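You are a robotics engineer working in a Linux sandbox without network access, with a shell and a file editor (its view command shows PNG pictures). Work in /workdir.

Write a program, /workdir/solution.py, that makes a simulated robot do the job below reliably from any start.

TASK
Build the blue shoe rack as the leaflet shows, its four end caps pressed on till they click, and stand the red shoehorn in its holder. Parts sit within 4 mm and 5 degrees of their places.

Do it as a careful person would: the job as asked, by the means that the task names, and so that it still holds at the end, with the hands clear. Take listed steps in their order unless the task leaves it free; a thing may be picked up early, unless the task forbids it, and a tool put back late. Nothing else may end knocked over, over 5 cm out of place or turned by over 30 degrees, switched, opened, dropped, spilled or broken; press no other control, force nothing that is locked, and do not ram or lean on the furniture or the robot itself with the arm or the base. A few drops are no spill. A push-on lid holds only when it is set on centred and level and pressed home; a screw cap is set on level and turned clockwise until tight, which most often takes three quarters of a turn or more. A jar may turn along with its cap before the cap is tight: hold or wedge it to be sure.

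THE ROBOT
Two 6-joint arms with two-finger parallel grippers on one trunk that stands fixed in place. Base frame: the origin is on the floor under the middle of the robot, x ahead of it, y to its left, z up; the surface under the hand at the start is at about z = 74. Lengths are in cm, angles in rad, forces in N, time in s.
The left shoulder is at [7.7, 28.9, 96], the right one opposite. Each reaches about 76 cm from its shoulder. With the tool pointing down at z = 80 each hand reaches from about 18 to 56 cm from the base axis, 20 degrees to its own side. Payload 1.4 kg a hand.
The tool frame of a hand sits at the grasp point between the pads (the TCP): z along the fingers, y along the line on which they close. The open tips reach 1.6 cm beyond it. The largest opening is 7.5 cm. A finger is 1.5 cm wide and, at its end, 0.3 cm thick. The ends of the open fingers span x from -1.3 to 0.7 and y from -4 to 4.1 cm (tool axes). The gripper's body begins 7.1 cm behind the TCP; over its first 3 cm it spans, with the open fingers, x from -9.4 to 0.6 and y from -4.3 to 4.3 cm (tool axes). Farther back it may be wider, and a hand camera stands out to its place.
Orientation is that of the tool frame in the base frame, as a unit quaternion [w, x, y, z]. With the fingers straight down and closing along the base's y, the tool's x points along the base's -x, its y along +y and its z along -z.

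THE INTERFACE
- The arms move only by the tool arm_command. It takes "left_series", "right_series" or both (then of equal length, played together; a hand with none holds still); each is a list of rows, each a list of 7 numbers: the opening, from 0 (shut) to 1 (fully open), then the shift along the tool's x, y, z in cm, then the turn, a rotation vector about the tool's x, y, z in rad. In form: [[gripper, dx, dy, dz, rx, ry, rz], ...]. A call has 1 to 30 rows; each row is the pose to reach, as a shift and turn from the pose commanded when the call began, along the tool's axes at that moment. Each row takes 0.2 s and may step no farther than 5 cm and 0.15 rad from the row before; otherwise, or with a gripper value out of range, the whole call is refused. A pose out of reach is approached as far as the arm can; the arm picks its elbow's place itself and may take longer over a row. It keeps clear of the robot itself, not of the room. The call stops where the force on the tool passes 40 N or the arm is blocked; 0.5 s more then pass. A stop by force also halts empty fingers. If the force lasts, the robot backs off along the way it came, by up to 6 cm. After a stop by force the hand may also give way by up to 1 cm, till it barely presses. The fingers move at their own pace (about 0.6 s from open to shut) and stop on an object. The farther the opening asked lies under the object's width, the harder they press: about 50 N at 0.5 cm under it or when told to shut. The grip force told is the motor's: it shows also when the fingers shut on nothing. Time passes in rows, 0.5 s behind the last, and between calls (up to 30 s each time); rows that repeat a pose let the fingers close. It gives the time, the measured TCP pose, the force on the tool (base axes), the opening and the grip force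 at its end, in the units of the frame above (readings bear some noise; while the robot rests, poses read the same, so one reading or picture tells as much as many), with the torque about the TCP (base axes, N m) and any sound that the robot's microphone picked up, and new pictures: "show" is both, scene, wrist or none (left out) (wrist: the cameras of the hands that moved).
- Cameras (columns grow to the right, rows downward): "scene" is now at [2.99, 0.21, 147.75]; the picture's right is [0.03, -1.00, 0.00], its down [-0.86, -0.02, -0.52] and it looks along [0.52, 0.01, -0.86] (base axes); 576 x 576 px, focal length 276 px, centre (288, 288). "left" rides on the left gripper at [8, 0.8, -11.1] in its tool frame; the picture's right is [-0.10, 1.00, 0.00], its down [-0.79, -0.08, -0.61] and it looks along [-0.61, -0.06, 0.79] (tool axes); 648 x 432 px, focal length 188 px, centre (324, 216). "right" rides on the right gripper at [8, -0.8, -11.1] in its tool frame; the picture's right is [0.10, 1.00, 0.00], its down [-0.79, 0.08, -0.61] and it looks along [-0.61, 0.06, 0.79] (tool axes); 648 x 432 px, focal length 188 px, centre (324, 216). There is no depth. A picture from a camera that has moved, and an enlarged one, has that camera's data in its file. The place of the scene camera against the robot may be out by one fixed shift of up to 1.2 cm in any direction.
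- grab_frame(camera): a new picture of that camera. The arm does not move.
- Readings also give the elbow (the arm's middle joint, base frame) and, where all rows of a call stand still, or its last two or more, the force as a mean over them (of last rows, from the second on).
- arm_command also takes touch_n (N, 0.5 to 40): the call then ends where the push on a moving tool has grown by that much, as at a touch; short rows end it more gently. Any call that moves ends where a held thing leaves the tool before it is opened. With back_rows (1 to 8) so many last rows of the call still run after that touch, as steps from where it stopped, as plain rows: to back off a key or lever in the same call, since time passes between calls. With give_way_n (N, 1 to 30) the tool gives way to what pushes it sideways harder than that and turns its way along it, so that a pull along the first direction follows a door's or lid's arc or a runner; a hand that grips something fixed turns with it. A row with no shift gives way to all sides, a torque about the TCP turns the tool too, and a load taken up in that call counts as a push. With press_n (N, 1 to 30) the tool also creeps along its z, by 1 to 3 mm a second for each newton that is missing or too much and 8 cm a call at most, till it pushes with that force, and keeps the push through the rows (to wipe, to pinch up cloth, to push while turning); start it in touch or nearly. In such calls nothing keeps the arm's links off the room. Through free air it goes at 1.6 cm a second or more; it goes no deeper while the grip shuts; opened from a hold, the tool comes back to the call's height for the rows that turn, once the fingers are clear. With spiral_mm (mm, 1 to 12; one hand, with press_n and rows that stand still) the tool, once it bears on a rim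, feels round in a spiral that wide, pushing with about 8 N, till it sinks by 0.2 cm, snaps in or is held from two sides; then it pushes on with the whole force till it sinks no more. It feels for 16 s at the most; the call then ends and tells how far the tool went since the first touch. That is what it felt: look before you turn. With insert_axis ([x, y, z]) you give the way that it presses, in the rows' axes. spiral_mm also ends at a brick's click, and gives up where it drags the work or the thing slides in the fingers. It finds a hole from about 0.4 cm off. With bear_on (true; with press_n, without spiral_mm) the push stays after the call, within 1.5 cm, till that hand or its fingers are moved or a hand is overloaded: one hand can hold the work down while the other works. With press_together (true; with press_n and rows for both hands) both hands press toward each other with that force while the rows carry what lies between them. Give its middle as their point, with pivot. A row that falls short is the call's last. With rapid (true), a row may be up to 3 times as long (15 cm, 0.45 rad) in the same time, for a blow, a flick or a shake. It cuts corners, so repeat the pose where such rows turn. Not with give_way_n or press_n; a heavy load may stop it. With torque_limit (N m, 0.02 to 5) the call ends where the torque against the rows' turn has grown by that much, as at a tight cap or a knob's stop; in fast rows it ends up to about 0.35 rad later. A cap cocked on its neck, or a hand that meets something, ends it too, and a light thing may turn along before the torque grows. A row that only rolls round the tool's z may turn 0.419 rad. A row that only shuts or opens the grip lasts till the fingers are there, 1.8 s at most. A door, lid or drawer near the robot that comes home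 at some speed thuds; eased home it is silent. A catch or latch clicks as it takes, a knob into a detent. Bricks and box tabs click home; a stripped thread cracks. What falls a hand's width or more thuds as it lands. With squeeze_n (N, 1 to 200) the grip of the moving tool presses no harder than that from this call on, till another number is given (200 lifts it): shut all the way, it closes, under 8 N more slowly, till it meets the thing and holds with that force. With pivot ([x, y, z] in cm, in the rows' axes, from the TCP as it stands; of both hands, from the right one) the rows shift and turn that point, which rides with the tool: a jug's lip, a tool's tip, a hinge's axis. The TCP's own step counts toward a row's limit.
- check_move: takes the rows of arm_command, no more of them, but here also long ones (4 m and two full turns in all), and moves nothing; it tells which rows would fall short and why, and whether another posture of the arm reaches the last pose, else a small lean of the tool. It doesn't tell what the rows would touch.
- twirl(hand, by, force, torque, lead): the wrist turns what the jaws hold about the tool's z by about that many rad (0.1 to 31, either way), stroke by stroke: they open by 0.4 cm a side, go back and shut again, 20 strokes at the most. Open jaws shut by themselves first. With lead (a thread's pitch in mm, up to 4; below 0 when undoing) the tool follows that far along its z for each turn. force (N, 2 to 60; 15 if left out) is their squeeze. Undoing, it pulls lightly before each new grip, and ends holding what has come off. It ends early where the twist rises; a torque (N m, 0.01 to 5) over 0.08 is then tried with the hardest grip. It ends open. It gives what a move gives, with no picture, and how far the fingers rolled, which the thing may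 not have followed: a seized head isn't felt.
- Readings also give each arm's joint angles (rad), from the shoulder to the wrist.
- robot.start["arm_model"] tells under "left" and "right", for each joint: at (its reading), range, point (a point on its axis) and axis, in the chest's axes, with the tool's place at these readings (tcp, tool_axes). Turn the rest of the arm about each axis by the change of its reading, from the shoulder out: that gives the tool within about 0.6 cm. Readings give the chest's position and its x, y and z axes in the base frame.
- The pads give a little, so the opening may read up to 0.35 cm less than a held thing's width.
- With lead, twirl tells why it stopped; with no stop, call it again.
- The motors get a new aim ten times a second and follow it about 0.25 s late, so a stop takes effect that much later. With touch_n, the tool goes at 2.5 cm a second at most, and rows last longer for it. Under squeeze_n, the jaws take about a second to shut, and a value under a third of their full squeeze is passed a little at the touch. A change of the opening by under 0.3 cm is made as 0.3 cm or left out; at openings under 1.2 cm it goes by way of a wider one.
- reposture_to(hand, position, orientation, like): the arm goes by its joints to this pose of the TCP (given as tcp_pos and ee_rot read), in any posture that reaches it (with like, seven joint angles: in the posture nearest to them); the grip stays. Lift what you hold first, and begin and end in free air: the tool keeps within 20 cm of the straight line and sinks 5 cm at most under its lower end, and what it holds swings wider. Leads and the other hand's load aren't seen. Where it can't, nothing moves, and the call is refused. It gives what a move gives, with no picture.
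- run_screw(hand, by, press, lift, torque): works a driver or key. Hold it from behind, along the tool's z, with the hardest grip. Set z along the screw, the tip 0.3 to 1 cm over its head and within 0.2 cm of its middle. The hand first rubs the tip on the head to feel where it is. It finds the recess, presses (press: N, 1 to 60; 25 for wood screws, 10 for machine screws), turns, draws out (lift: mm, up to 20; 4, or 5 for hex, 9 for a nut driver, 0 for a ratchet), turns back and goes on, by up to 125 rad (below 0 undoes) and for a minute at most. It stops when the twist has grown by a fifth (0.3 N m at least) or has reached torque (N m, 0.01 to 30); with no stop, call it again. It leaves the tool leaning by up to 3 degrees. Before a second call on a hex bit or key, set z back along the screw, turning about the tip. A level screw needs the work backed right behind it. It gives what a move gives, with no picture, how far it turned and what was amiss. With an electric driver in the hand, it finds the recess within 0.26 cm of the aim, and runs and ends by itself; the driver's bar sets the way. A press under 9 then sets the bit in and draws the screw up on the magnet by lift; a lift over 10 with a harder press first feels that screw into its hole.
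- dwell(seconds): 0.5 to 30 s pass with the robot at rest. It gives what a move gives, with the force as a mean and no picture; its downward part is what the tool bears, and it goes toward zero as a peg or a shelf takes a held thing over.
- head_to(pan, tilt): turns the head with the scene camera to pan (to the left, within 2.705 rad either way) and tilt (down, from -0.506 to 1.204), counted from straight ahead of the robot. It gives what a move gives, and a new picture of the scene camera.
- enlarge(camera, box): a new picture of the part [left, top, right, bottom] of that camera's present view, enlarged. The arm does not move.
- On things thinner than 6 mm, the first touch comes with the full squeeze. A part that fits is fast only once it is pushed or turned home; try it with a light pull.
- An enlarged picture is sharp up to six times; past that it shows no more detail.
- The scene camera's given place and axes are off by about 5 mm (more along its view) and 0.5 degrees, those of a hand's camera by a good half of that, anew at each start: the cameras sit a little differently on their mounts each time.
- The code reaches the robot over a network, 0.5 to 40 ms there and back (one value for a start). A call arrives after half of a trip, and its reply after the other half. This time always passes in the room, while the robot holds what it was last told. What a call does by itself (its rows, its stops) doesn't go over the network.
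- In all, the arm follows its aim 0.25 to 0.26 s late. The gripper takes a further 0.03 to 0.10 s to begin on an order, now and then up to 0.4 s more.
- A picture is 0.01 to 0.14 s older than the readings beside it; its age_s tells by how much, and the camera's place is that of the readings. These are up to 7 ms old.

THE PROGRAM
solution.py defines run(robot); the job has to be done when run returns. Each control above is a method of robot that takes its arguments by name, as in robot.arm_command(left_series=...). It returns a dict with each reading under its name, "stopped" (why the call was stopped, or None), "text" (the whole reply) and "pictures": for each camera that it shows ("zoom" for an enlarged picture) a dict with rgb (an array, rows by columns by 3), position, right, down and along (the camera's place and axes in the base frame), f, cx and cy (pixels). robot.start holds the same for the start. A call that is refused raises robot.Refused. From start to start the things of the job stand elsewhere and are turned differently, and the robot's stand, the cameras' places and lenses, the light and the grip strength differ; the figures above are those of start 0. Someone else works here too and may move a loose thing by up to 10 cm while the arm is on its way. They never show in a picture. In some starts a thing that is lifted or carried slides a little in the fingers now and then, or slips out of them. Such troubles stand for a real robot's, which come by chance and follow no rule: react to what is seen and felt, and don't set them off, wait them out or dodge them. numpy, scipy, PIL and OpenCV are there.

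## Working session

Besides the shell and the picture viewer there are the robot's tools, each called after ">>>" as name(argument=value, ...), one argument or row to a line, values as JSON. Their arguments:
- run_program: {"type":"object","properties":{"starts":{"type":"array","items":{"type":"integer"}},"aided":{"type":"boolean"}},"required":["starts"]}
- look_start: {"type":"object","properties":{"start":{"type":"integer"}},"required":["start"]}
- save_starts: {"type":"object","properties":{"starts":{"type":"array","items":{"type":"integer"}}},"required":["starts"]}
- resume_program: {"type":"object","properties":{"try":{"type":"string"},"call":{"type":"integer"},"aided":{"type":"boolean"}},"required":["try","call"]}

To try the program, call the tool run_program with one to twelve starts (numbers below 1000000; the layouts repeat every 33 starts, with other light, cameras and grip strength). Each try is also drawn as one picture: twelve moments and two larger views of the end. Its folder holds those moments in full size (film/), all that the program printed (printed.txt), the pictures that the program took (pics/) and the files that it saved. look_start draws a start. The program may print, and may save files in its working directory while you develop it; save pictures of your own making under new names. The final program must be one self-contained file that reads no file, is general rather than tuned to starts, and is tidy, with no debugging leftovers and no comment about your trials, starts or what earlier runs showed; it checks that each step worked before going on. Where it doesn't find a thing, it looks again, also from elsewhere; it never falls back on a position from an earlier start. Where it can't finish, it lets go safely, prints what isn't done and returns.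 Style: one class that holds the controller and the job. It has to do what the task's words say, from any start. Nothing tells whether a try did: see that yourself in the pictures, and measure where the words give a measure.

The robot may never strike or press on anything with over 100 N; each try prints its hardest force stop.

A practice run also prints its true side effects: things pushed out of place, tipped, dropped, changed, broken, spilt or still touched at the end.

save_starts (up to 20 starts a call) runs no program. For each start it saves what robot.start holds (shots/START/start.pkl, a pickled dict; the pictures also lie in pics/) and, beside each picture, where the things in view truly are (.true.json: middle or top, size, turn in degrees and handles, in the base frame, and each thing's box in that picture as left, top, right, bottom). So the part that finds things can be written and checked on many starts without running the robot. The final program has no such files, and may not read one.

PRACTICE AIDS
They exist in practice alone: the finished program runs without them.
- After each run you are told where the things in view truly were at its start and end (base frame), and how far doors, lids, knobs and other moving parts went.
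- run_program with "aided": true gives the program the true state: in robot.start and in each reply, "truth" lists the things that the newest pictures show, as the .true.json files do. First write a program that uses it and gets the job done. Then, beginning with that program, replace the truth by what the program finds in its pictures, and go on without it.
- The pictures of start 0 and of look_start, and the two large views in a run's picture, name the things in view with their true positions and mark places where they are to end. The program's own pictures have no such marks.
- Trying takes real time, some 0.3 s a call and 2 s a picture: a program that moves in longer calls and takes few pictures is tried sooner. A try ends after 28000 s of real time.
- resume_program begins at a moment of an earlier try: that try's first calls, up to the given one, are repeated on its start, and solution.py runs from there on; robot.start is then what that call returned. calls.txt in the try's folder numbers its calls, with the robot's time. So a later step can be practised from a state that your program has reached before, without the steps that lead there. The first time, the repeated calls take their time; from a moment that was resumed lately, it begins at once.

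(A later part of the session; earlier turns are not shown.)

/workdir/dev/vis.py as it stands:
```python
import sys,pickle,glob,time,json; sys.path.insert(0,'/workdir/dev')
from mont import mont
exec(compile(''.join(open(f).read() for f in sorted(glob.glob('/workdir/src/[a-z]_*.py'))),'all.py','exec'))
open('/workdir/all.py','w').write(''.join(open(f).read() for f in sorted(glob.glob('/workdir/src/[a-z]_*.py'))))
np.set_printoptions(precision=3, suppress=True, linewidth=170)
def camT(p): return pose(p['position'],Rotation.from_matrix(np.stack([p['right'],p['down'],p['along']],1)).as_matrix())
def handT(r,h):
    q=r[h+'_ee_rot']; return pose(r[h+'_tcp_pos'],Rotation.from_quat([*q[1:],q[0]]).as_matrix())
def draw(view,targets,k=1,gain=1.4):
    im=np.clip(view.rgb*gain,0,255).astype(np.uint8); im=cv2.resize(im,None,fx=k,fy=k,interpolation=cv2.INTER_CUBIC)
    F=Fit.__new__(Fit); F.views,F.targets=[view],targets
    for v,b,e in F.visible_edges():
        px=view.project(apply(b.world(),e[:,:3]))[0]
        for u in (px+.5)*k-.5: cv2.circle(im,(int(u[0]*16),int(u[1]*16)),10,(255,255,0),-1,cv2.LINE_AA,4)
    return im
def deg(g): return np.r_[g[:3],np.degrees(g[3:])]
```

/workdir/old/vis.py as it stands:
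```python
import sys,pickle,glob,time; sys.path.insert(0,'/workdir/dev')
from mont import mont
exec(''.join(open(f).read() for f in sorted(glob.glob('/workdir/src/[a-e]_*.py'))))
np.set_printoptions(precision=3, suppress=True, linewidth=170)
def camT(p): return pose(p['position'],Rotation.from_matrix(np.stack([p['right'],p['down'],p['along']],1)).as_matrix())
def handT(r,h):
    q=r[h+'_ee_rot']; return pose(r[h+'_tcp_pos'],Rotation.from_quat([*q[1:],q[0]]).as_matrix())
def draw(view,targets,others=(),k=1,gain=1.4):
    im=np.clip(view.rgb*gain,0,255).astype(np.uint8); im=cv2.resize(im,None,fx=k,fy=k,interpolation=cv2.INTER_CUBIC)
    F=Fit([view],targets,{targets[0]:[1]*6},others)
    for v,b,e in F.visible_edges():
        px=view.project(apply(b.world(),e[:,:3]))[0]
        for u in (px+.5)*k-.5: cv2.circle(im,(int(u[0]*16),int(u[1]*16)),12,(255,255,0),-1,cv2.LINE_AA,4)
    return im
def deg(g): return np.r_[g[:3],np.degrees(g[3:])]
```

```bash
cd /workdir && cat src/e_plan.py dev/debug.py
```

```text
# ---------------------------------------------------------------- grips and paths

def grip(place, heading, tilt, depth, lean=0.0):
    """The tool's pose in the frame of a part whose place lies depth in front of the tool's centre point."""
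    return pose(place) @ turned(1, lean) @ tool((0, 0, 0), heading, tilt) @ pose((0, 0, -depth))


class Kind:
    """A kind of part and how it is handled.

    width    what the fingers close on; they come with the given opening
    depth    how far it is lowered from the mouth of its seat
    grips    tool poses in its frame, each with a cost
    turns    the poses in which it looks the same
    rests    how it can lie on the table
    joints   the points at which it meets the rack
    play     how exactly it has to be lined up
    shove    how far the arm may push on against it at the mouth
    caught   how deep it has to be in to be let go
    release  its pose, from its seat, when the fingers open by spare
    """

    def __init__(self, name, shape, width, opening, depth, grips, turns=np.eye(4)[None], rests=np.eye(4)[None],
                 joints=((0, 0, 0),), play=0.12, shove=0.5, caught=0.7, spare=1.0, release=np.eye(4)):
        self.name, self.shape, self.width, self.opening, self.depth = name, shape, width, opening, depth
        self.grips, self.costs = (np.array(column) for column in zip(*grips))
        self.turns, self.rests, self.joints, self.rise, self.slack = turns, rests, joints, depth + 2, width + spare
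        self.play, self.shove, self.caught, self.release = play, shove, caught, release


ACROSS, LYING, SPINS = (-np.pi / 2, np.pi / 2), turned(1, np.pi / 2), turned(2, degrees(0, 345, 15))
BASES = Kind("foot", FOOT, 2.59, 4.6, 4.5,
             [(grip((x, y, 2.0), heading, tilt, 0.5), abs(y) / 8) for x in (-SPAN, SPAN) for y in (-7.8, 0, 7.8)
              for heading in ACROSS for tilt in degrees(0, 40, 20)])
RAILS = Kind("rail", RAIL, 1.3, 2.7, NOTCH_DEPTH,
             [(grip((0, 0, z), 0, tilt, 0.6), abs(z) / 3) for z in (-3, 0, 3) for tilt in degrees(50, 130, 10)],
             np.concatenate([SPINS, turned(0, np.pi) @ SPINS]), raised(LYING, RAIL_RADIUS)[None],
             joints=[(0, 0, -RAIL_HALF), (0, 0, RAIL_HALF)])
POSTS = Kind("post", POST, 1.5, 3.3, FOOT_TOP - FLOOR,
             [(grip((0, 0, z), 0, np.radians(tilt), 0.3), 4 * (z > SHOULDER))
              for z, tilt in ((17.1, 15), (17.1, 30), (13.6, 28), (13.2, 36), (12.4, 44), (11.5, 51), (11, 58))], SPINS,
             raised(LYING, 0.78)[None], play=0.07, shove=0.27, caught=1.1)
FRAMES = Kind("side frame", FRAME, 2.59, 4.2, POST_LENGTH - SHOULDER,
              [(grip((0, y, 1.42), heading, tilt, 0.8 + 1.7 * abs(lean), lean), (y / 6) ** 2 + (6 + 8 * abs(lean)) * (lean != 0))
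               for y in (-7.8, -4, 0, 4, 7.8) for heading in ACROSS for tilt in degrees(-20, 50, 10)
               for lean in np.radians([-25, -15, 0, 15, 25])], joints=[(0, -PITCH, 0), (0, PITCH, 0)], caught=1.4)
CAPS = Kind("end cap", CAP, 2.0, 3.8, POST_LENGTH - SHOULDER - FRAME_TOP,
            [(grip((0, 0, 1.15), 0, tilt, 0.95), 0) for tilt in np.radians([0, 10, 20, 30, 38, 44, 50])], SPINS)
HORNS = Kind("shoehorn", HORN, 0.7, 2.8, FOOT_TOP - FLOOR - 1.4,
             [(grip((0.25, 0, 13.9), heading, tilt, 0.9), 0) for heading in ACROSS for tilt in degrees(-30, 40, 10)],
             play=0.09, shove=0.27, spare=0.65, release=pose((0.02, 0, 1.4)) @ turned(1, 0.055))


class Seat:
    """The place T, in the foot's frame, of a part of a kind. It rests on parts of the kind bearer, or on the foot."""

    def __init__(self, kind, T, bearer=None):
        self.kind, self.T, self.bearer, self.part = kind, T, bearer, None


def leaflet_steps():
    shelf = FLOOR + SHOULDER
    lower, upper = (top - NOTCH_DEPTH + RAIL_RADIUS for top in (FOOT_TOP, shelf + FRAME_TOP))
    return {"lower rails": [Seat(RAILS, pose((0, y, lower)) @ LYING) for y in NOTCHES],
            "posts": [Seat(POSTS, pose((x, y, FLOOR))) for x, y in HOLES],
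            "side frames": [Seat(FRAMES, flat(x, 0, shelf, np.pi * (x < 0)), POSTS) for x in (-SPAN, SPAN)],
            "end caps": [Seat(CAPS, pose((x, y, shelf + FRAME_TOP)), POSTS) for x, y in HOLES],
            "upper rails": [Seat(RAILS, pose((0, y, upper)) @ LYING, FRAMES) for y in NOTCHES],
            "shoehorn": [Seat(HORNS, pose((*SLOT, FLOOR)))]}


BACK_OFF = pose((0, 0, -5.0))


class Room:
    """What an arm has to keep clear of: the table, the blocks of some bodies, and some balls.

    least holds the smallest allowed margin of the joints, gap at the fingers and gap round the arm.
    """
    FAR, ROOMY, TIGHT = 8.0, (0.05, 0.08, 0.5), (0.0, -0.2, -0.2)
    rng = np.random.default_rng(0)

    def __init__(self, bodies, balls=(), least=ROOMY):
        self.least = least
        self.blocks = [(body.world() @ pose(block.mean(0)), (block[1] - block[0]) / 2)
                       for body in bodies for block in body.shape.blocks]
        self.blocks += [(pose(ball[:3]), np.full(3, 0.9 * ball[3])) for ball in balls]

    def distance(self, points):
        """How far points are from the nearest block, up to FAR."""
        cloud = points.reshape(-1, 3).T.astype(np.float32, order="C")
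        best = np.full(cloud.shape[1], self.FAR ** 2, np.float32)
        low, high = cloud.min(1, initial=1e3) - self.FAR, cloud.max(1, initial=-1e3) + self.FAR
        for T, half in self.blocks:
            extent = np.abs(T[:3, :3]) @ half
            if (T[:3, 3] + extent > low).all() and (T[:3, 3] - extent < high).all():
                back = inv(T).astype(np.float32)
                outside = np.abs(back[:3, :3] @ cloud + back[:3, 3:]) - half.astype(np.float32)[:, None]
                best = np.minimum(best, np.square(np.maximum(outside, 0)).sum(0))
        return np.sqrt(best).reshape(points.shape[:-1])

    def gap_to(self, centres, radii):
        """The least gap between each set of balls and the table or a block."""
        return (np.minimum(self.distance(centres), centres[..., 2] - TABLE) - radii).min(-1)

    def clearance(self, arm, q, hand):
        """The least gap round the arm, with the balls hand in its tool's frame, for each set of joint angles."""
        return np.minimum(self.gap_to(*arm.body_balls(q)) - 0.5, self.gap_to(apply(arm.forward(q), hand[:, :3]), hand[:, 3]))

    def strain(self, arm, tools, opening):
        """A cost for each tool pose that grows near the joints' limits and near things, and is infinite at them."""
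        costs = np.full(tools.shape[:-2], np.inf)
        near = (tools[..., 2, 2] < -0.3) & (arm.inverse(tools)[1] > -0.25)
        margin = arm.inverse(arm.read_pose(tools[near]))[1]
        near[near] = margin > self.least[0]
        fingers = arm.finger_balls(opening)
        slack = np.stack([margin[margin > self.least[0]], self.gap_to(apply(tools[near], fingers[:, :3]), fingers[:, 3]),
                          self.gap_to(*arm.body_balls(arm.inverse(tools[near])[0]))], -1)
        slack = (slack - self.least) / (np.array([0.35, 0.6, 3.0]) - self.least)
        costs[near] = np.where(slack.min(1) > 0, 3 * np.square(1 - slack.clip(0, 1)).sum(1), np.inf)
        return costs

    def station(self, arm, kind, tools, opening):
        """The cost of taking or leaving a part with each tool pose: open fingers back off, shut ones rise."""
        costs = self.strain(arm, tools, opening)
        for legs, width in ((tools @ BACK_OFF, opening), (raised(tools, kind.rise), kind.width), (tools, kind.width),
                            (tools @ pose(BACK_OFF[:3, 3] / 2), opening), (raised(tools, kind.rise / 2), kind.width)):
            alive = np.isfinite(costs)
            costs[alive] = np.maximum(costs[alive], self.strain(arm, legs[alive], width))
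        return costs + 3 * (1 + tools[..., 2, 2]) + 6 * tools[..., 2, 1] ** 2

    def stances(self, arm, kind, T, opening, wanted=slice(None)):
        """For each wanted grip on a part at T, the least cost over the part's turns and the tool's pose for it."""
        tools = T @ kind.turns[:, None] @ kind.grips
        costs = np.full(tools.shape[:2], np.inf)
        costs[:, wanted] = self.station(arm, kind, tools[:, wanted], opening)
        return costs.min(0), tools[costs.argmin(0), np.arange(len(kind.grips))]

    def path(self, arm, start, goal, hand):
        """Joint angles between which straight moves lead from start to goal clear of everything, or None."""
        ends = np.array([start, goal])
        gaps = self.clearance(arm, ends, hand)

        def free(q):
            needed = (gaps - 0.2 + 0.12 * size((q[:, None] - ends) * arm.STRIDE)).min(1)
            return self.clearance(arm, q, hand) > np.minimum(needed, 2.2)

        def open_between(a, b):
            if (a, b) not in known:
                known[a, b] = known[b, a] = free(np.linspace(nodes[a], nodes[b], int(lengths[a, b] / 1.5))).all()
            return known[a, b]

        nodes, known = ends, {}
        trials = raised(arm.forward(ends)[:, None], np.array([3.0, 7, 12, 18, 25])).reshape(-1, 4, 4)
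        for spread in (5, 9, 14, 20, 25):
            along = arm.forward(start + self.rng.uniform(-0.3, 1.3, (40, 1)).clip(0, 1) * (goal - start))
            along = along @ step(self.rng.normal(0, spread / 60, (40, 6)) * [0, 0, 0, 1, 1, 1])
            along = shifted(along, spread * self.rng.uniform((-1.5, -1, 0), (0.5, 1, 2), (40, 3)))
            q, margin = arm.inverse(np.concatenate([trials, along]))
            nodes, trials = np.vstack([nodes, q[(margin > 0.15) & free(q)]]), trials[:0]
            lengths = size((nodes[:, None] - nodes) * arm.STRIDE) + 8
            for _ in range(80):
                for pair, passable in known.items():
                    lengths[pair] *= passable
                route = route_to(1, csgraph.dijkstra(csr_matrix(lengths), indices=0, return_predecessors=True)[1])
                if route[0] != 0:
                    break
                if all(open_between(*pair) for pair in chain(route)):
                    return nodes[route]
        return None


def route_to(node, predecessors):
    route = [node]
    while predecessors[route[0]] >= 0:
        route.insert(0, predecessors[route[0]])
    return route


# ================================================================ development only
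import pickle, sys, time, types, os, traceback, functools
np.set_printoptions(precision=2, suppress=True, linewidth=200)
_log = open("log.txt", "w", buffering=1)
_state = dict(n=0, truth=[], calls=0, depth=0)
_NAMES = {id(v): k for k, v in list(globals().items()) if isinstance(v, Shape)}
def _name(b): return _NAMES.get(id(b.shape), "fing" if b.shape else "cam")
def L(*a): print("%4.0f" % _state.get("t", 0), " " * _state["depth"] + " ".join(map(str, a)), file=_log)
def _pose(T): return "(%.1f %.1f %.1f|%.0f)" % (*T[:3, 3], np.degrees(yaw_of(T)))
def _tool(T): return "(%.1f %.1f %.1f|h%.0f t%.0f l%.0f)" % (*T[:3, 3], np.degrees(np.arctan2(-T[0, 1], T[1, 1])), np.degrees(np.arccos(-T[2, 2].clip(-1, 1))), np.degrees(np.arcsin(T[2, 1])))
def _fmt(a):
    if isinstance(a, Plan): return "Plan(%.1f %s %s@%s ->%s)" % (a.cost, a.arm and a.arm.side, _name(a.part), a.arm and _tool(a.part.world() @ a.grip), _pose(a.goal))
    if isinstance(a, Arm): return a.side
    if isinstance(a, Kind): return a.name
    if isinstance(a, Seat): return a.kind.name + _pose(a.T)
    if isinstance(a, Body): return _name(a) + _pose(a.world())
    if isinstance(a, np.ndarray) and a.shape == (4, 4): return _pose(a)
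    if isinstance(a, tuple): return " ".join(map(_fmt, a))
    if isinstance(a, (bool, np.bool_, str, type(None))): return str(a)
    if isinstance(a, float): return "%.2f" % a
    return ""
def _trace(name, result=False):
    f = getattr(ShoeRack, name, None)
    if f is None: return
    def g(self, *a, **k):
        if not result: L(name, _fmt(a), "c%d" % _state["calls"])
        _state["depth"] += 1
        try: r = f(self, *a, **k)
        except Setback as e: L("!! Setback", e); raise
        finally: _state["depth"] -= 1
        if result: L(name, _fmt(a), "=>", _fmt(r))
        return r
    setattr(ShoeRack, name, g)
for _n in "survey review place_foot fit_part pick shift set_down put_away insert let_go overlook make_way give_up press_from_above lose".split(): _trace(_n)
for _n in "find stopover press handiness".split(): _trace(_n, True)
def _wrap(cls, name):
    def deco(g):
        f = getattr(cls, name); setattr(cls, name, lambda self, *a, **k: g(f, self, *a, **k))
    return deco
@_wrap(ShoeRack, "command")
def _(f, self, arm, reads, **o):
    r = False
    try: r = f(self, arm, reads, **o)
    finally:
      if not r or o or _state.get("verbose") or "heard" in self.reply["text"] or "out of reach" in self.reply["text"]:
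        L("cmd", len(reads), o, "at", arm.read[:3, 3], "lag", reads[-1][:3, 3] - arm.read[:3, 3], "F", arm.force, "w", arm.width, self.reply["stopped"], "|", " / ".join(l for l in self.reply["text"].split("\n") if not l.startswith(("left_", "right_", "t:", "chest", "head", "right joints", "left joints")))[:300])
    return r
@_wrap(ShoeRack, "lower")
def _(f, self, arm, over, *a):
    F = arm.force; p = arm.held; e = (apply(p.world(), p.kind.joints) - apply(over(p.kind.depth), p.kind.joints)).ravel(); r = f(self, arm, over, *a)
    L("LOWER", p.kind.name, "from", e, "got %.2f of %.1f" % (r, p.kind.depth), "trail", arm.read[:3, 3] - arm.aim[:3, 3], "F", F, "->", arm.force); return r
@_wrap(ShoeRack, "press")
def _(f, self, *a):
    _state["verbose"] = True; r = f(self, *a); _state["verbose"] = False; return r
_miss = ShoeRack.miss
def _logged_miss(part, T, *a):
    r = _miss(part, T, *a)
    if r < 5: L("miss %.2f" % r, (apply(part.world(), part.kind.joints) - apply(T, part.kind.joints)).ravel())
    return r
ShoeRack.miss = staticmethod(_logged_miss)
@_wrap(ShoeRack, "settle")
def _(f, self, arm, T, within, points=((0, 0, 0),)):
    c = _state["calls"]; r = f(self, arm, T, within, points); L("settle x%d" % (_state["calls"] - c), (apply(arm.T, points) - apply(T, points)).ravel()); return r
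@_wrap(ShoeRack, "set_fingers")
def _(f, self, arm, o):
    r = f(self, arm, o); L("fingers", o, "->", arm.width, "F", arm.force); return r
@_wrap(Room, "path")
def _(f, self, arm, a, b, hand):
    r = f(self, arm, a, b, hand); L("path", arm.side, None if r is None else len(r), "to", _tool(arm.forward(b)), "gaps", self.clearance(arm, np.array([a, b]), hand)); return r
_KEY = dict(FOOT="foot", FRAME="frame", RAIL="rail", POST="post", CAP="cap", HORN="horn")
def _truth(b):
    c = [np.array(t["centre"]) for t in _state["truth"] if _KEY.get(_name(b), "?") in t["name"]]
    return min(c, key=lambda c: size(c - b.middle())) if c else None
@_wrap(ShoeRack, "observe")
def _(f, self, views, targets, landmarks=()):
    _state["n"] += 1; n = _state["n"]
    bodies = list(dict.fromkeys([*targets, *landmarks]))
    def rel(): return [inv(views[0].camera.world()) @ b.world() for b in targets]
    before, fits = rel(), []
    blob = pickle.dumps(dict(belief=self.belief, targets=targets, landmarks=landmarks, things=self.things, arms=self.arms, truth=_state["truth"], views=[(v.raw, v.camera, v.solids, v.balls) for v in views])) if KEEP_FITS else None
    r = f(self, views, targets, landmarks)
    fit = _state["fit"]
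    moves = ["%.2f" % size(apply(A, b.shape.middle) - apply(B, b.shape.middle)) for A, B, b in zip(before, rel(), targets)]
    shares = " ".join("%s %.2f/%d" % (_name(b), fit.share(b), sum(len(g) for o, g in fit.matches if o is b)) for b in bodies[:3])
    extra = ""
    for b in bodies[:2]:
        t, t0 = _truth(b), self.foot and _truth(self.foot)
        if t is not None and b is not self.foot: extra += " | %s err %s" % (_name(b), b.middle() - t - (0 if t0 is None else (self.foot.middle() - t0) * [1, 1, 0]))
    L("obs#%d" % n, "OK" if r else "FAIL", shares, "moved", *moves, extra)
    ims = []
    for v in views:
        im = np.clip(v.rgb * 1.3, 0, 255).astype(np.uint8); F = Fit.__new__(Fit); F.views, F.targets = [v], bodies
        for _, b, e in F.visible_edges():
            for u in v.project(apply(b.world(), e[:, :3]))[0]: cv2.circle(im, (int(u[0] * 16), int(u[1] * 16)), 9, (255, 255, 0), -1, cv2.LINE_AA, 4)
        ims.append(cv2.resize(im, None, fx=432 / im.shape[0], fy=432 / im.shape[0], interpolation=cv2.INTER_AREA))
    cv2.imwrite("o%03d.jpg" % n, np.hstack(ims)[..., ::-1], [cv2.IMWRITE_JPEG_QUALITY, 85])
    if blob and (KEEP_FITS == "all" or not r): open("o%03d.pkl" % n, "wb").write(blob)
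    return r
@_wrap(Fit, "solve")
def _(f, self, *a): _state["fit"] = self; return f(self, *a)
@_wrap(View, "__init__")
def _(f, self, picture, *a):
    f(self, picture, *a); self.raw = dict(picture, rgb=cv2.imencode(".jpg", np.asarray(picture["rgb"]), [cv2.IMWRITE_JPEG_QUALITY, 96, cv2.IMWRITE_JPEG_SAMPLING_FACTOR, cv2.IMWRITE_JPEG_SAMPLING_FACTOR_444])[1])
class _Robot:
    def __init__(s, robot): s._r, s.start, s.Refused = robot, robot.start, robot.Refused
    def __getattr__(s, name):
        def call(**k):
            _state["calls"] += 1
            r = getattr(s._r, name)(**k); _state["t"] = r.get("t", _state.get("t", 0))
            if name != "arm_command" and "heard" in r["text"]: L("HEARD in", name, r["text"][-200:])
            if r.get("truth"):
                _state["truth"] = r["truth"] + (_state["truth"] if _state.get("still") else []); _state["still"] = True
            if name == "arm_command": _state["still"] = False
            return r
        return call
def _shared(name): return globals()[name]
for _k, _v in list(globals().items()):
    if isinstance(_v, (Shape, Kind)): _v._global = _k
def _reduce(self, protocol): return (_shared, (self._global,)) if hasattr(self, "_global") else object.__reduce_ex__(self, protocol)
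Shape.__reduce_ex__ = Kind.__reduce_ex__ = _reduce
import copy, zlib, base64
def _checkpoint(job, tag):
    d = {k: v for k, v in job.__dict__.items() if k not in ("robot", "reply")}
    d["lenses"] = {k: copy.copy(v) for k, v in job.lenses.items()}
    for v in d["lenses"].values(): v.rgb = v.balanced = v.raw = None; v.maps = {}
    open("ck%04d.pkl" % _state["calls"], "wb").write(zlib.compress(pickle.dumps(d))); L("checkpoint", _state["calls"], tag)
for _n in ("fit_part", "insert", "place_foot", "review", "let_go"):
    _wrap(ShoeRack, _n)(lambda f, self, *a, _n=_n, **k: (_checkpoint(self, _n), f(self, *a, **k))[1])
RESUME, BODY = None, lambda job: job.work()
def _resumed(robot):
    job = ShoeRack.__new__(ShoeRack); job.__dict__.update(pickle.loads(zlib.decompress(base64.b64decode(RESUME[1]))))
    job.robot, job.reply, _state["calls"] = robot, robot.start, RESUME[0]
    BODY(job)
_run = run
def run(robot):
    sys.modules[__name__] = types.ModuleType(__name__); sys.modules[__name__].__dict__.update(globals())
    try: (_resumed if RESUME else _run)(_Robot(robot))
    except Exception: L(traceback.format_exc()); print(traceback.format_exc()[-600:])
    L("end calls", _state["calls"])
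KEEP_FITS = "all"
```

```bash
cd /workdir; ls runs | tail -30; cat dev/load.py dev/ed.py dev/s.sh dev/resume.sh dev/o.py; df -h . | tail -1
```

```text
009_start8
009_start9
010_start8
011_start8
012_start8
013_start8
014_start8
015_start4
015_start8
016_start4
017_start4
018_start4
019_start0
019_start1
019_start2
019_start4
019_start6
019_start8
020_start0
020_start1
020_start10
020_start12
020_start15
020_start17
020_start19
020_start2
020_start3
020_start5
020_start7
020_start9
from vis import *
import types
_m=types.ModuleType('<run_path>'); _m.__dict__.update(globals()); _m._shared=lambda n: globals()[n]; sys.modules['<run_path>']=_m
def load(run,n):
    d=pickle.load(open('%s/o%03d.pkl'%(glob.glob('/workdir/runs/%s*'%run)[0],n),'rb'))
    d['views']=[View(dict(p,rgb=cv2.imdecode(p['rgb'],1)),c,s,b) for p,c,s,b in d['views']]
    return d
import zlib
def ck(run,n):
    job=ShoeRack.__new__(ShoeRack); job.__dict__.update(pickle.loads(zlib.decompress(open('%s/ck%04d.pkl'%(glob.glob('/workdir/runs/%s*'%run)[0],n),'rb').read()))); return job
def sub(f,a,b,n=1):
    f={'A':'a_geom','B':'b_shapes','C':'c_fit','D':'d_kin','F':'e_find','P':'e_plan','J':'f_job'}.get(f,f)
    f='/workdir/src/%s.py'%f if '/' not in f else f
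    s=open(f).read(); assert a in s,(f,a); assert n!=1 or s.count(a)==1,('ambiguous',a); open(f,'w').write(s.replace(a,b))
def between(f,a,b,new):
    f='/workdir/src/%s.py'%{'A':'a_geom','B':'b_shapes','C':'c_fit','D':'d_kin','F':'e_find','P':'e_plan','J':'f_job'}[f]
    s=open(f).read(); i=s.index(a); j=s.index(b,i); open(f,'w').write(s[:i]+new+s[j:])
#!/bin/bash
# s.sh RUN_startS PATTERN BEFORE AFTER [max matches]
grep -v -E "checkpoint|^ *[0-9]+ +miss " /workdir/runs/$1/log.txt | grep -m ${5:-1} -E -B $3 -A $4 "$2" | sed -E 's/ +/ /g' | cut -c1-175
#!/bin/bash
# dev/resume.sh RUN CALL [extra file]   -> solution.py that resumes from checkpoint
cd /workdir; dev/build.sh dev >/dev/null
python3 - "$@" <<'P'
import sys,glob,base64
f=glob.glob('/workdir/runs/%s*/ck%04d.pkl'%(sys.argv[1],int(sys.argv[2])))[0]
with open('/workdir/solution.py','a') as o:
    o.write('RESUME = (%d, %r)\n'%(int(sys.argv[2]),base64.b64encode(open(f,'rb').read()).decode()))
    for x in sys.argv[3:]: o.write(open(x).read())
print('try',f.split('/')[-2],'call',int(sys.argv[2]))
P
python3 -m py_compile solution.py
import sys,cv2,glob,numpy as np
sys.path.insert(0,'/workdir/dev'); from mont import mont
d=glob.glob('/workdir/runs/%s*'%sys.argv[1])[0]
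ims=[cv2.imread('%s/o%03d.jpg'%(d,int(n)))[...,::-1] for n in sys.argv[2:]]
w=max(i.shape[1] for i in ims); cols=max(1,min(len(ims),1900//w))
mont(ims,cols,size=min(1,1750/w) if cols==1 else None)
/dev/vda        252G  4.7G   77G   6% /
```

```bash
cd /workdir && dev/s.sh 020_start15 "obs#64 " 6 45; python3 dev/o.py 020_start15 66 67 68; cat dev/vis.py dev/mont.py
```

```text
 578 obs#62 OK FOOT 0.81/977 POST 0.94/238 POST 0.95/64 moved 0.21 0.28 | POST err [-0.1 -0.07 -0.01]
 578 fit_part post(13.5 -9.8 0.8|0) c325
 578 pick Plan(1.2 right POST@(60.8 -21.7 88.0|h18 t36 l-0) ->(40.9 -17.6 74.8|-45)) c325
 578 path right 4 to (58.0 -22.6 92.1|h18 t36 l-0) gaps [0.45 1.04]
 592 obs#63 OK POST 0.86/139 STAND 0.79/145 moved 0.39 | POST err [ 0.36 0.02 -0.09]
 595 settle x1 [0.11 0.12 0.08]
 596 obs#64 FAIL POST 0.29/120 STAND 0.29/122 moved 0.00 | POST err [ 0.36 0.02 -0.09]
 598 fingers 0 -> 1.46 F [-9.1 -1.3 -0.6]
 600 insert right post(13.5 -9.8 0.8|0) c333
 600 path right 3 to (41.0 -17.6 93.2|h-30 t36 l0) gaps [1.65 2. ]
 612 obs#65 OK FOOT 0.82/1278 POST 0.95/229 POST 0.00/0 moved 0.10 0.10 | POST err [ 0.12 -0.09 -0.11]
 622 settle x3 [-0.01 0.03 -0.01]
 622 obs#66 OK FOOT 0.84/1238 POST 0.95/232 POST 0.00/0 moved 0.18 0.01 | POST err [ 0.13 -0.16 -0.12]
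 630 settle x2 [-0.05 0.03 -0.04]
 633 LOWER post from [-0.05 0.03 0.31] got 0.24 of 2.8 trail [ 0.67 -0.13 0.73] F [-1.5 -0.3 1.3] -> [-1.3 -0.6 11.5]
 637 settle x1 [0.11 0.02 0. ]
 637 obs#67 OK FOOT 0.79/1239 POST 0.75/239 POST 0.00/0 moved 0.09 0.13 | POST err [ 0.61 -0.29 -0.09]
 642 settle x1 [ 0.04 -0. 0.03]
 642 obs#68 OK FOOT 0.79/1243 POST 0.74/239 POST 0.00/0 moved 0.05 0.03 | POST err [ 0.58 -0.31 -0.17]
 646 LOWER post from [ 0.02 -0.04 0.41] got 0.11 of 2.8 trail [ 0.39 -0.16 0.33] F [-0.7 0.9 1.2] -> [1.6 2.4 9.5]
 650 settle x1 [-0.1 0.06 -0.02]
 650 obs#69 OK FOOT 0.78/1241 POST 0.65/241 POST 0.00/0 moved 0.04 0.13 | POST err [ 0.61 -0.37 -0.12]
 654 settle x1 [-0.05 -0.04 -0.03]
 654 obs#70 OK FOOT 0.79/1238 POST 0.68/242 POST 0.00/0 moved 0.02 0.05 | POST err [ 0.62 -0.3 -0.03]
 659 settle x1 [-0.01 -0.06 -0.02]
 666 LOWER post from [-0.01 -0.06 0.33] got 2.51 of 2.8 trail [0.1 0.06 0.3 ] F [-0.7 0.6 0.7] -> [-0.9 -0.2 8.4]
 666 let_go right FOOT(38.4 -1.1 74.0|-45) c379
 667 fingers 2.5 -> 2.45 F [-0.6 0.5 2.2]
 669 obs#71 FAIL FOOT 0.78/1265 POST 0.40/196 POST 0.00/0 moved 0.00 0.00 | POST err [-5.27 -0.21 6.02]
 669 obs#72 FAIL FOOT 0.79/1265 POST 0.37/196 POST 0.00/0 moved 0.00 0.00 | POST err [-5.27 -0.21 6.02]
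 669 lose POST(40.9 -17.6 74.8|-45) c389
 669 !! Setback the post is not at its seat
 669 review c389
 669 path right 2 to (36.0 -31.0 114.0|h0 t54 l0) gaps [2.5 2.5]
 684 obs#73 OK FOOT 0.84/1272 moved 0.05 
 684 obs#74 OK TRAY 0.90/915 moved 0.11 
 684 obs#75 OK STAND 0.93/288 moved 0.28 
 684 obs#76 OK FRAME 0.80/436 moved 0.19 | FRAME err [-0.11 0.08 0. ]
 684 obs#77 OK FRAME 0.77/438 moved 0.22 | FRAME err [-0.12 -0.06 0. ]
 684 obs#78 OK CAP 0.92/172 moved 0.00 
 684 obs#79 OK CAP 0.90/173 moved 0.00 
 684 obs#80 OK CAP 0.92/172 moved 0.00 
 684 find CAP(0.0 0.0 0.0|0) None => False
 684 fit_part post(13.5 -9.8 0.8|0) c400
 684 pick Plan(1.7 right POST@(65.5 -21.7 87.2|h33 t44 l-0) ->(41.0 -17.7 74.8|-45)) c400
 684 path right 2 to (62.6 -23.6 90.8|h33 t44 l-0) gaps [2.5 1.57]
 695 obs#81 OK POST 0.95/137 STAND 0.96/116 moved 0.30 | POST err [-0.04 0.23 -0.07]
 700 settle x2 [ 0.03 0.03 -0.01]
 702 obs#82 OK POST 0.98/113 STAND 0.94/86 moved 0.03 | POST err [-0.02 0.22 -0.07]
 704 fingers 0 -> 1.49 F [ 4.6 -1.4 1.3]
 706 insert right post(13.5 -9.8 0.8|0) c409
 706 path right 2 to (40.8 -17.6 92.2|h-15 t44 l0) gaps [2.03 2. ]
import sys,pickle,glob,time,json; sys.path.insert(0,'/workdir/dev')
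from mont import mont
exec(compile(''.join(open(f).read() for f in sorted(glob.glob('/workdir/src/[a-z]_*.py'))),'all.py','exec'))
open('/workdir/all.py','w').write(''.join(open(f).read() for f in sorted(glob.glob('/workdir/src/[a-z]_*.py'))))
np.set_printoptions(precision=3, suppress=True, linewidth=170)
def camT(p): return pose(p['position'],Rotation.from_matrix(np.stack([p['right'],p['down'],p['along']],1)).as_matrix())
def handT(r,h):
    q=r[h+'_ee_rot']; return pose(r[h+'_tcp_pos'],Rotation.from_quat([*q[1:],q[0]]).as_matrix())
def draw(view,targets,k=1,gain=1.4):
    im=np.clip(view.rgb*gain,0,255).astype(np.uint8); im=cv2.resize(im,None,fx=k,fy=k,interpolation=cv2.INTER_CUBIC)
    F=Fit.__new__(Fit); F.views,F.targets=[view],targets
    for v,b,e in F.visible_edges():
        px=view.project(apply(b.world(),e[:,:3]))[0]
        for u in (px+.5)*k-.5: cv2.circle(im,(int(u[0]*16),int(u[1]*16)),10,(255,255,0),-1,cv2.LINE_AA,4)
    return im
def deg(g): return np.r_[g[:3],np.degrees(g[3:])]
import sys,pickle,cv2,numpy as np
def mont(ims,cols=2,out='pics/t.png',size=None):
    H=max(i.shape[0] for i in ims); W=max(i.shape[1] for i in ims)
    ims=[np.pad(i,((0,H-i.shape[0]),(0,W-i.shape[1]),(0,0))) for i in ims]
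    while len(ims)%cols: ims.append(np.zeros_like(ims[0]))
    m=np.vstack([np.hstack(ims[i:i+cols]) for i in range(0,len(ims),cols)])
    if size: m=cv2.resize(m,None,fx=size,fy=size,interpolation=cv2.INTER_AREA)
    cv2.imwrite('/workdir/'+out,m[...,::-1])
if __name__=='__main__':
    L=pickle.load(open(sys.argv[1],'rb'))
    if len(sys.argv)==2: print([(i,l['tag'],l['cam']) for i,l in enumerate(L)])
    else: mont([L[int(i)]['pic']['rgb'] for i in sys.argv[3:]],int(sys.argv[2]))
```

View /workdir/pics/t.png

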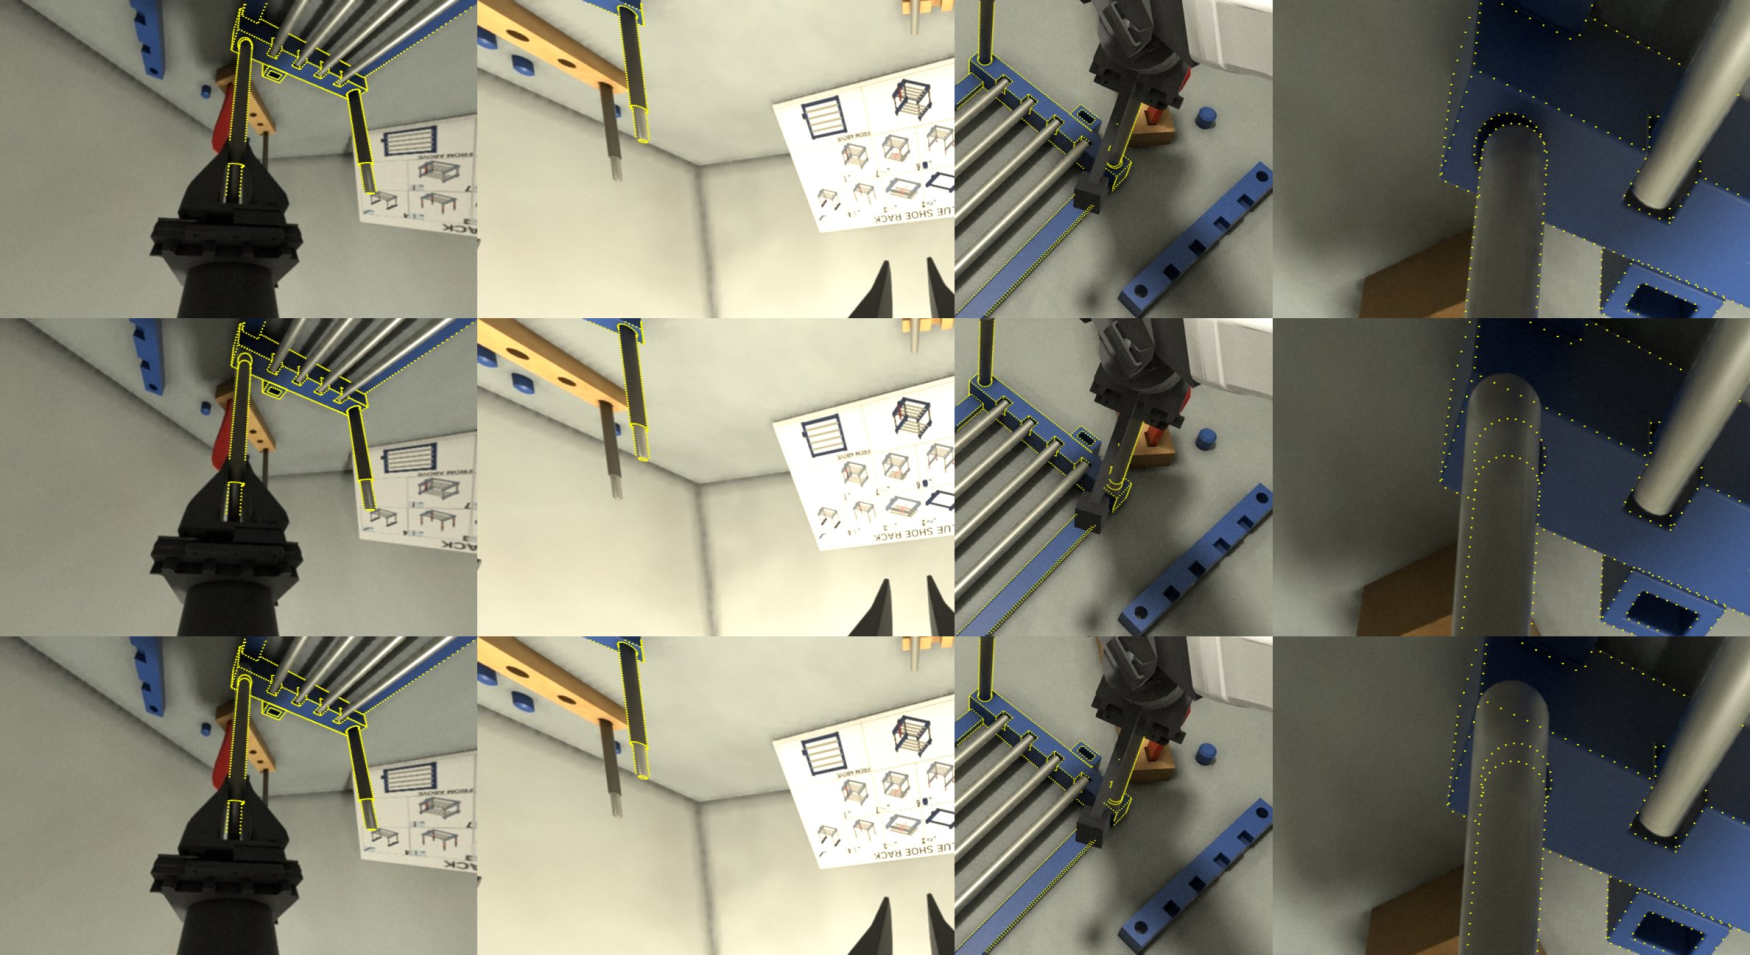

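```bash
cd /workdir && grep -h "LOWER post" runs/020_*/log.txt | sed -E 's/ +/ /g; s/LOWER post from//; s/ of 2.8//' | awk '{print}' | cut -c1-125 | head -90
```

```text
 498  [ 0.03 -0.02 0.5 ] got 2.60 trail [0.02 0.03 0.19] F [4. 5.8 1.8] -> [0.3 1.5 0.4]
 563  [0.01 0.05 0.32] got 2.44 trail [ 0.01 -0.01 0.36] F [ 0.5 0.7 -1. ] -> [2.4 1. 1.9]
 629  [-0.03 -0.02 0.3 ] got 2.79 trail [ 0.01 -0. 0.01] F [-0.6 0.2 2.1] -> [-1.1 -2.7 1.5]
 695  [0.01 0.01 0.28] got 2.78 trail [-0. -0.05 0.02] F [-4.1 -0.4 -1.1] -> [1.1 3.4 5.6]
 386  [-0. 0.01 0.28] got 2.44 trail [-0.02 -0. 0.37] F [4.4 7.9 0.4] -> [0.4 1.6 2. ]
 459  [0.04 0.03 0.41] got 2.68 trail [-0. 0.01 0.12] F [7.6 3.7 1.1] -> [4.9 3.3 0.4]
 526  [-0.02 0.05 0.48] got 2.76 trail [ 0.03 -0.01 0.05] F [0.2 0.9 1. ] -> [-1.1 -0.7 2. ]
 605  [0.03 0.07 0.35] got 2.77 trail [ 0.08 -0.08 0.03] F [-0.3 0.3 2.5] -> [ 0.4 -0.9 1.7]
 475  [-0.34 -0.14 0.14] got 0.02 trail [-0.25 -0.15 0.4 ] F [5. 2.9 5. ] -> [-3.9 -1.5 6.3]
 491  [-0.02 0. 0.27] got 2.54 trail [ 0.02 -0.06 0.26] F [8.6 3. 1. ] -> [1.3 0.7 1.7]
 564  [-0.03 -0.04 0.23] got 2.28 trail [0.02 0.01 0.52] F [3.9 7.6 0.7] -> [-0.1 1. 1.5]
 633  [-0.02 0.06 0.26] got 2.65 trail [0.06 0.04 0.15] F [1.1 0.6 1.2] -> [-0.4 -0.1 1.8]
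 710  [-0.04 -0. 0.39] got 2.76 trail [0.03 0.01 0.04] F [-1.6 0.1 1.7] -> [-2.2 -3.1 3.9]
 421  [0.17 0.02 0.67] got 2.65 trail [-0. -0.02 0.15] F [3.4 1. 2.1] -> [1. 0.2 1.3]
 470  [0.01 0.02 0.27] got 0.06 trail [0.04 0.07 0.37] F [5.7 7.7 1.1] -> [-0.3 1.6 0.9]
 482  [ 0.03 -0.02 0.23] got 0.08 trail [0.08 0.08 0.34] F [6. 7.8 2. ] -> [2. 3.5 2.1]
 491  [-0.03 0.02 0.3 ] got 0.08 trail [-0.1 -0.11 0.34] F [ 2.6 4.9 -0.3] -> [3.7 5.1 4.7]
 510  [-0.01 -0.06 0.41] got 0.09 trail [-0.07 -0.16 0.33] F [3.1 4.9 0.9] -> [3.5 6. 5.2]
 523  [ 0. -0.06 0.26] got 2.55 trail [-0.02 -0. 0.25] F [4.3 8.9 1.9] -> [1.4 3.4 1.6]
 577  [0.01 0.04 0.46] got 0.34 trail [ 0.16 -0.26 0.63] F [1. 0.4 1. ] -> [-0.8 -0.1 18.9]
 588  [ 0.01 -0.06 0.39] got 0.11 trail [-0.09 -0.07 0.31] F [-0.2 1.3 1. ] -> [ 0.5 2.5 13.4]
 601  [-0.05 0. 0.34] got 2.72 trail [0.05 0.05 0.08] F [-0.8 -0.4 1.6] -> [-0.1 -0.4 2.1]
 675  [ 0.01 -0.03 0.36] got 2.72 trail [-0.01 0.08 0.08] F [-0.5 0.7 1.8] -> [1. 0.4 7.5]
 511  [0.01 0.05 0.46] got 2.78 trail [ 0.01 -0. 0.02] F [3.7 2.4 1.8] -> [7.3 3.7 3.7]
 575  [0.03 0.01 0.25] got 2.28 trail [ 0.01 -0.03 0.51] F [ 2.6 6.7 -1. ] -> [0.2 1.8 1.3]
 633  [-0.05 0.03 0.31] got 0.24 trail [ 0.67 -0.13 0.73] F [-1.5 -0.3 1.3] -> [-1.3 -0.6 11.5]
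 646  [ 0.02 -0.04 0.41] got 0.11 trail [ 0.39 -0.16 0.33] F [-0.7 0.9 1.2] -> [1.6 2.4 9.5]
 666  [-0.01 -0.06 0.33] got 2.51 trail [0.1 0.06 0.3 ] F [-0.7 0.6 0.7] -> [-0.9 -0.2 8.4]
 741  [-0. 0.01 0.4 ] got 0.06 trail [ 0.12 -0.03 0.36] F [-0.3 0.6 2.4] -> [-2.9 -0.5 11.7]
 770  [-0.03 0.02 0.36] got 2.71 trail [0.08 0.02 0.1 ] F [0. 0.2 2. ] -> [-1.2 -1.2 3.2]
 625  [-0.05 -0.01 0.29] got 2.71 trail [-0.04 -0.02 0.1 ] F [8.5 5. 1.1] -> [ 7.1 3. -0.4]
 679  [-0.04 0.04 0.25] got 1.70 trail [ 0.04 -0.01 0.5 ] F [4.5 8.6 0.4] -> [-1. -0.8 3.4]
 740  [ 0.14 -0.03 0.37] got 0.26 trail [ 0.03 -0.09 0.72] F [-0.2 0.8 3. ] -> [-2.9 -0.3 18.2]
 753  [ 0.01 -0.01 0.41] got 0.28 trail [-0.07 -0.05 0.69] F [-0.9 0. 1.2] -> [-2.5 0.2 16.3]
 768  [ 0.06 -0.01 0.33] got 2.87 trail [-0. 0.06 -0.06] F [-1.8 0.9 0.6] -> [-1. -0.5 1.8]
 840  [ 0. -0.03 0.31] got 2.70 trail [-0.01 0.02 0.1 ] F [-1.7 -1. 0.3] -> [-0.8 -0.7 4.9]
 373  [0.05 0.01 0.27] got 2.64 trail [-0. 0.01 0.16] F [-2.7 -2.4 -2.6] -> [4.6 6.2 4.3]
 432  [ 0.01 -0. 0.25] got 2.52 trail [ 0.03 -0.02 0.29] F [8.3 4.7 0.7] -> [0.6 0.3 0.5]
 492  [ 0.05 -0.03 0.38] got 2.68 trail [-0.04 0.03 0.12] F [-1.7 -2.3 0.6] -> [0. 3.4 7.9]
 561  [0.05 0.02 0.31] got 2.67 trail [-0.02 0.08 0.13] F [-1. -0.3 1.1] -> [-0.1 0.3 7.5]
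 474  [-0.06 0.03 0.33] got 2.60 trail [ 0.02 -0.02 0.19] F [3.3 7.3 0.8] -> [0.5 1.7 1.7]
 540  [ 0.02 -0.05 0.23] got 2.69 trail [ 0.05 -0.03 0.11] F [1.2 2.6 1.8] -> [0. 0.9 1.4]
 385  [0.08 0.11 0.32] got -0.19 trail [0.35 0.29 0.63] F [-3.7 -4.2 -1.4] -> [1.5 2.6 6. ]
 407  [0.02 0.03 0.33] got 0.56 trail [-0.03 0.01 0.41] F [3.2 5.9 0.3] -> [-0.6 -0.6 2.4]
 416  [-0.07 0. 0.35] got 1.75 trail [ 0.06 -0.01 0.45] F [3.7 6.7 1.4] -> [-0.5 0.2 2.2]
 478  [-0.03 -0.06 0.32] got 2.70 trail [ 0.05 -0.07 0.1 ] F [-0.6 1.5 2. ] -> [-0.9 0.8 2.1]
 538  [-0.05 -0.02 0.43] got 2.66 trail [0. 0.02 0.13] F [-1.4 -0.4 1.4] -> [-0.5 0.6 5.5]
 610  [-0.03 -0.02 0.42] got 0.01 trail [0.4 0.4 0.44] F [-2. 1.2 0.9] -> [-0.3 -0.4 7.5]
 623  [-0.05 0.03 0.38] got 0.05 trail [0.33 0.5 0.39] F [0.5 1.2 1.8] -> [-1.6 -0.1 5.8]
 643  [ 0.05 -0. 0.4 ] got -0.01 trail [0.34 0.45 0.46] F [0.2 1.1 2.5] -> [-1.5 -1.2 7.4]
 654  [ 0.02 -0.02 0.32] got -0.01 trail [0.21 0.4 0.46] F [-0.1 0.7 1.3] -> [-0.4 -0.6 6.1]
 669  [-0.04 -0.02 0.34] got 0.08 trail [0.24 0.32 0.37] F [-0.2 0.4 1.9] -> [-0.6 -0.4 6.2]
 690  [ 0.03 -0.01 0.33] got 2.97 trail [-0.28 -0.16 -0.19] F [-0.4 -0.1 2.5] -> [-0.5 -0.9 4.3]
 504  [-0.02 -0.1 0.26] got 2.70 trail [ 0.01 -0. 0.1 ] F [9.9 5. 1.2] -> [6.4 3.3 0.5]
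 559  [-0.06 -0.04 0.36] got -0.01 trail [0.12 0.06 0.43] F [-4. -5.4 -0.9] -> [ 0.1 -0.3 1.6]
 574  [-0.05 -0.04 0.34] got 2.42 trail [0.03 0. 0.38] F [ 0.4 0.7 -0.3] -> [0.5 0.9 2.4]
 639  [-0.02 -0.04 0.31] got 2.71 trail [ 0.03 -0. 0.09] F [0.3 0.9 2. ] -> [ 0.3 -0.1 2.1]
 706  [0.01 0.04 0.28] got 2.68 trail [ 0.01 -0.02 0.13] F [0.8 0.7 1.4] -> [ 1. -0.5 8.1]
 378  [ 0.01 -0.06 0.43] got -0.01 trail [-0.05 -0.1 0.43] F [4.7 3.1 1.8] -> [3.5 3.4 8.5]
 393  [-0.03 0.03 0.26] got 2.74 trail [-0.03 -0.03 0.06] F [-1.7 -1. -3.2] -> [7.3 3.4 2.8]
 462  [0.03 0.01 0.31] got 0.60 trail [ 0.06 -0.05 0.37] F [3.8 6. 0.9] -> [0.3 1.3 2.1]
 479  [0.03 0.01 0.42] got 0.05 trail [-0.07 -0.02 0.37] F [3.7 6.8 2.1] -> [-4.6 -6.8 -2. ]
 504  [-0.07 -0.17 0.19] got 2.25 trail [0.1 0.03 0.56] F [ 3.3 4.9 -0.2] -> [ 0.4 -0.6 2.1]
 589  [-0.11 -0.1 0.4 ] got 2.71 trail [-0.01 -0.06 0.09] F [1.6 0.8 1. ] -> [0.2 1.5 8.5]
 707  [0.12 0.07 0.23] got 0.01 trail [0.37 0.11 0.44] F [-1.7 -4.9 -2.3] -> [-0.4 0.2 11.9]
 725  [0.02 0.01 0.26] got 0.01 trail [0.51 0.18 0.45] F [-0.5 1.3 2.1] -> [-1.4 -2.3 9.9]
 738  [-0.06 0.03 0.35] got 0.02 trail [ 0.31 -0.06 0.42] F [-0.8 0.4 2.5] -> [ 1.1 -0.2 9.1]
 756  [-0.04 -0.01 0.33] got 2.79 trail [-0.15 -0.21 -0.01] F [-0.1 2.1 1.7] -> [0.1 0.1 2. ]
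 389  [ 0. -0. 0.22] got 2.39 trail [0.01 0.03 0.41] F [4.9 7.4 0.3] -> [-1.8 -3.3 0.2]
 446  [-0.01 0.01 0.2 ] got 2.59 trail [ 0.04 -0.04 0.21] F [ 2. 1.4 -0.4] -> [-4.6 -2.7 0.4]
 515  [0.04 0.01 0.33] got 2.71 trail [-0.02 0.02 0.1 ] F [-0.2 0.7 2.6] -> [-0.4 -0.9 4.5]
 583  [0.02 0.03 0.35] got 2.77 trail [0.07 0.09 0.04] F [-0.1 1.5 1.5] -> [-5. -2.6 5.3]
```

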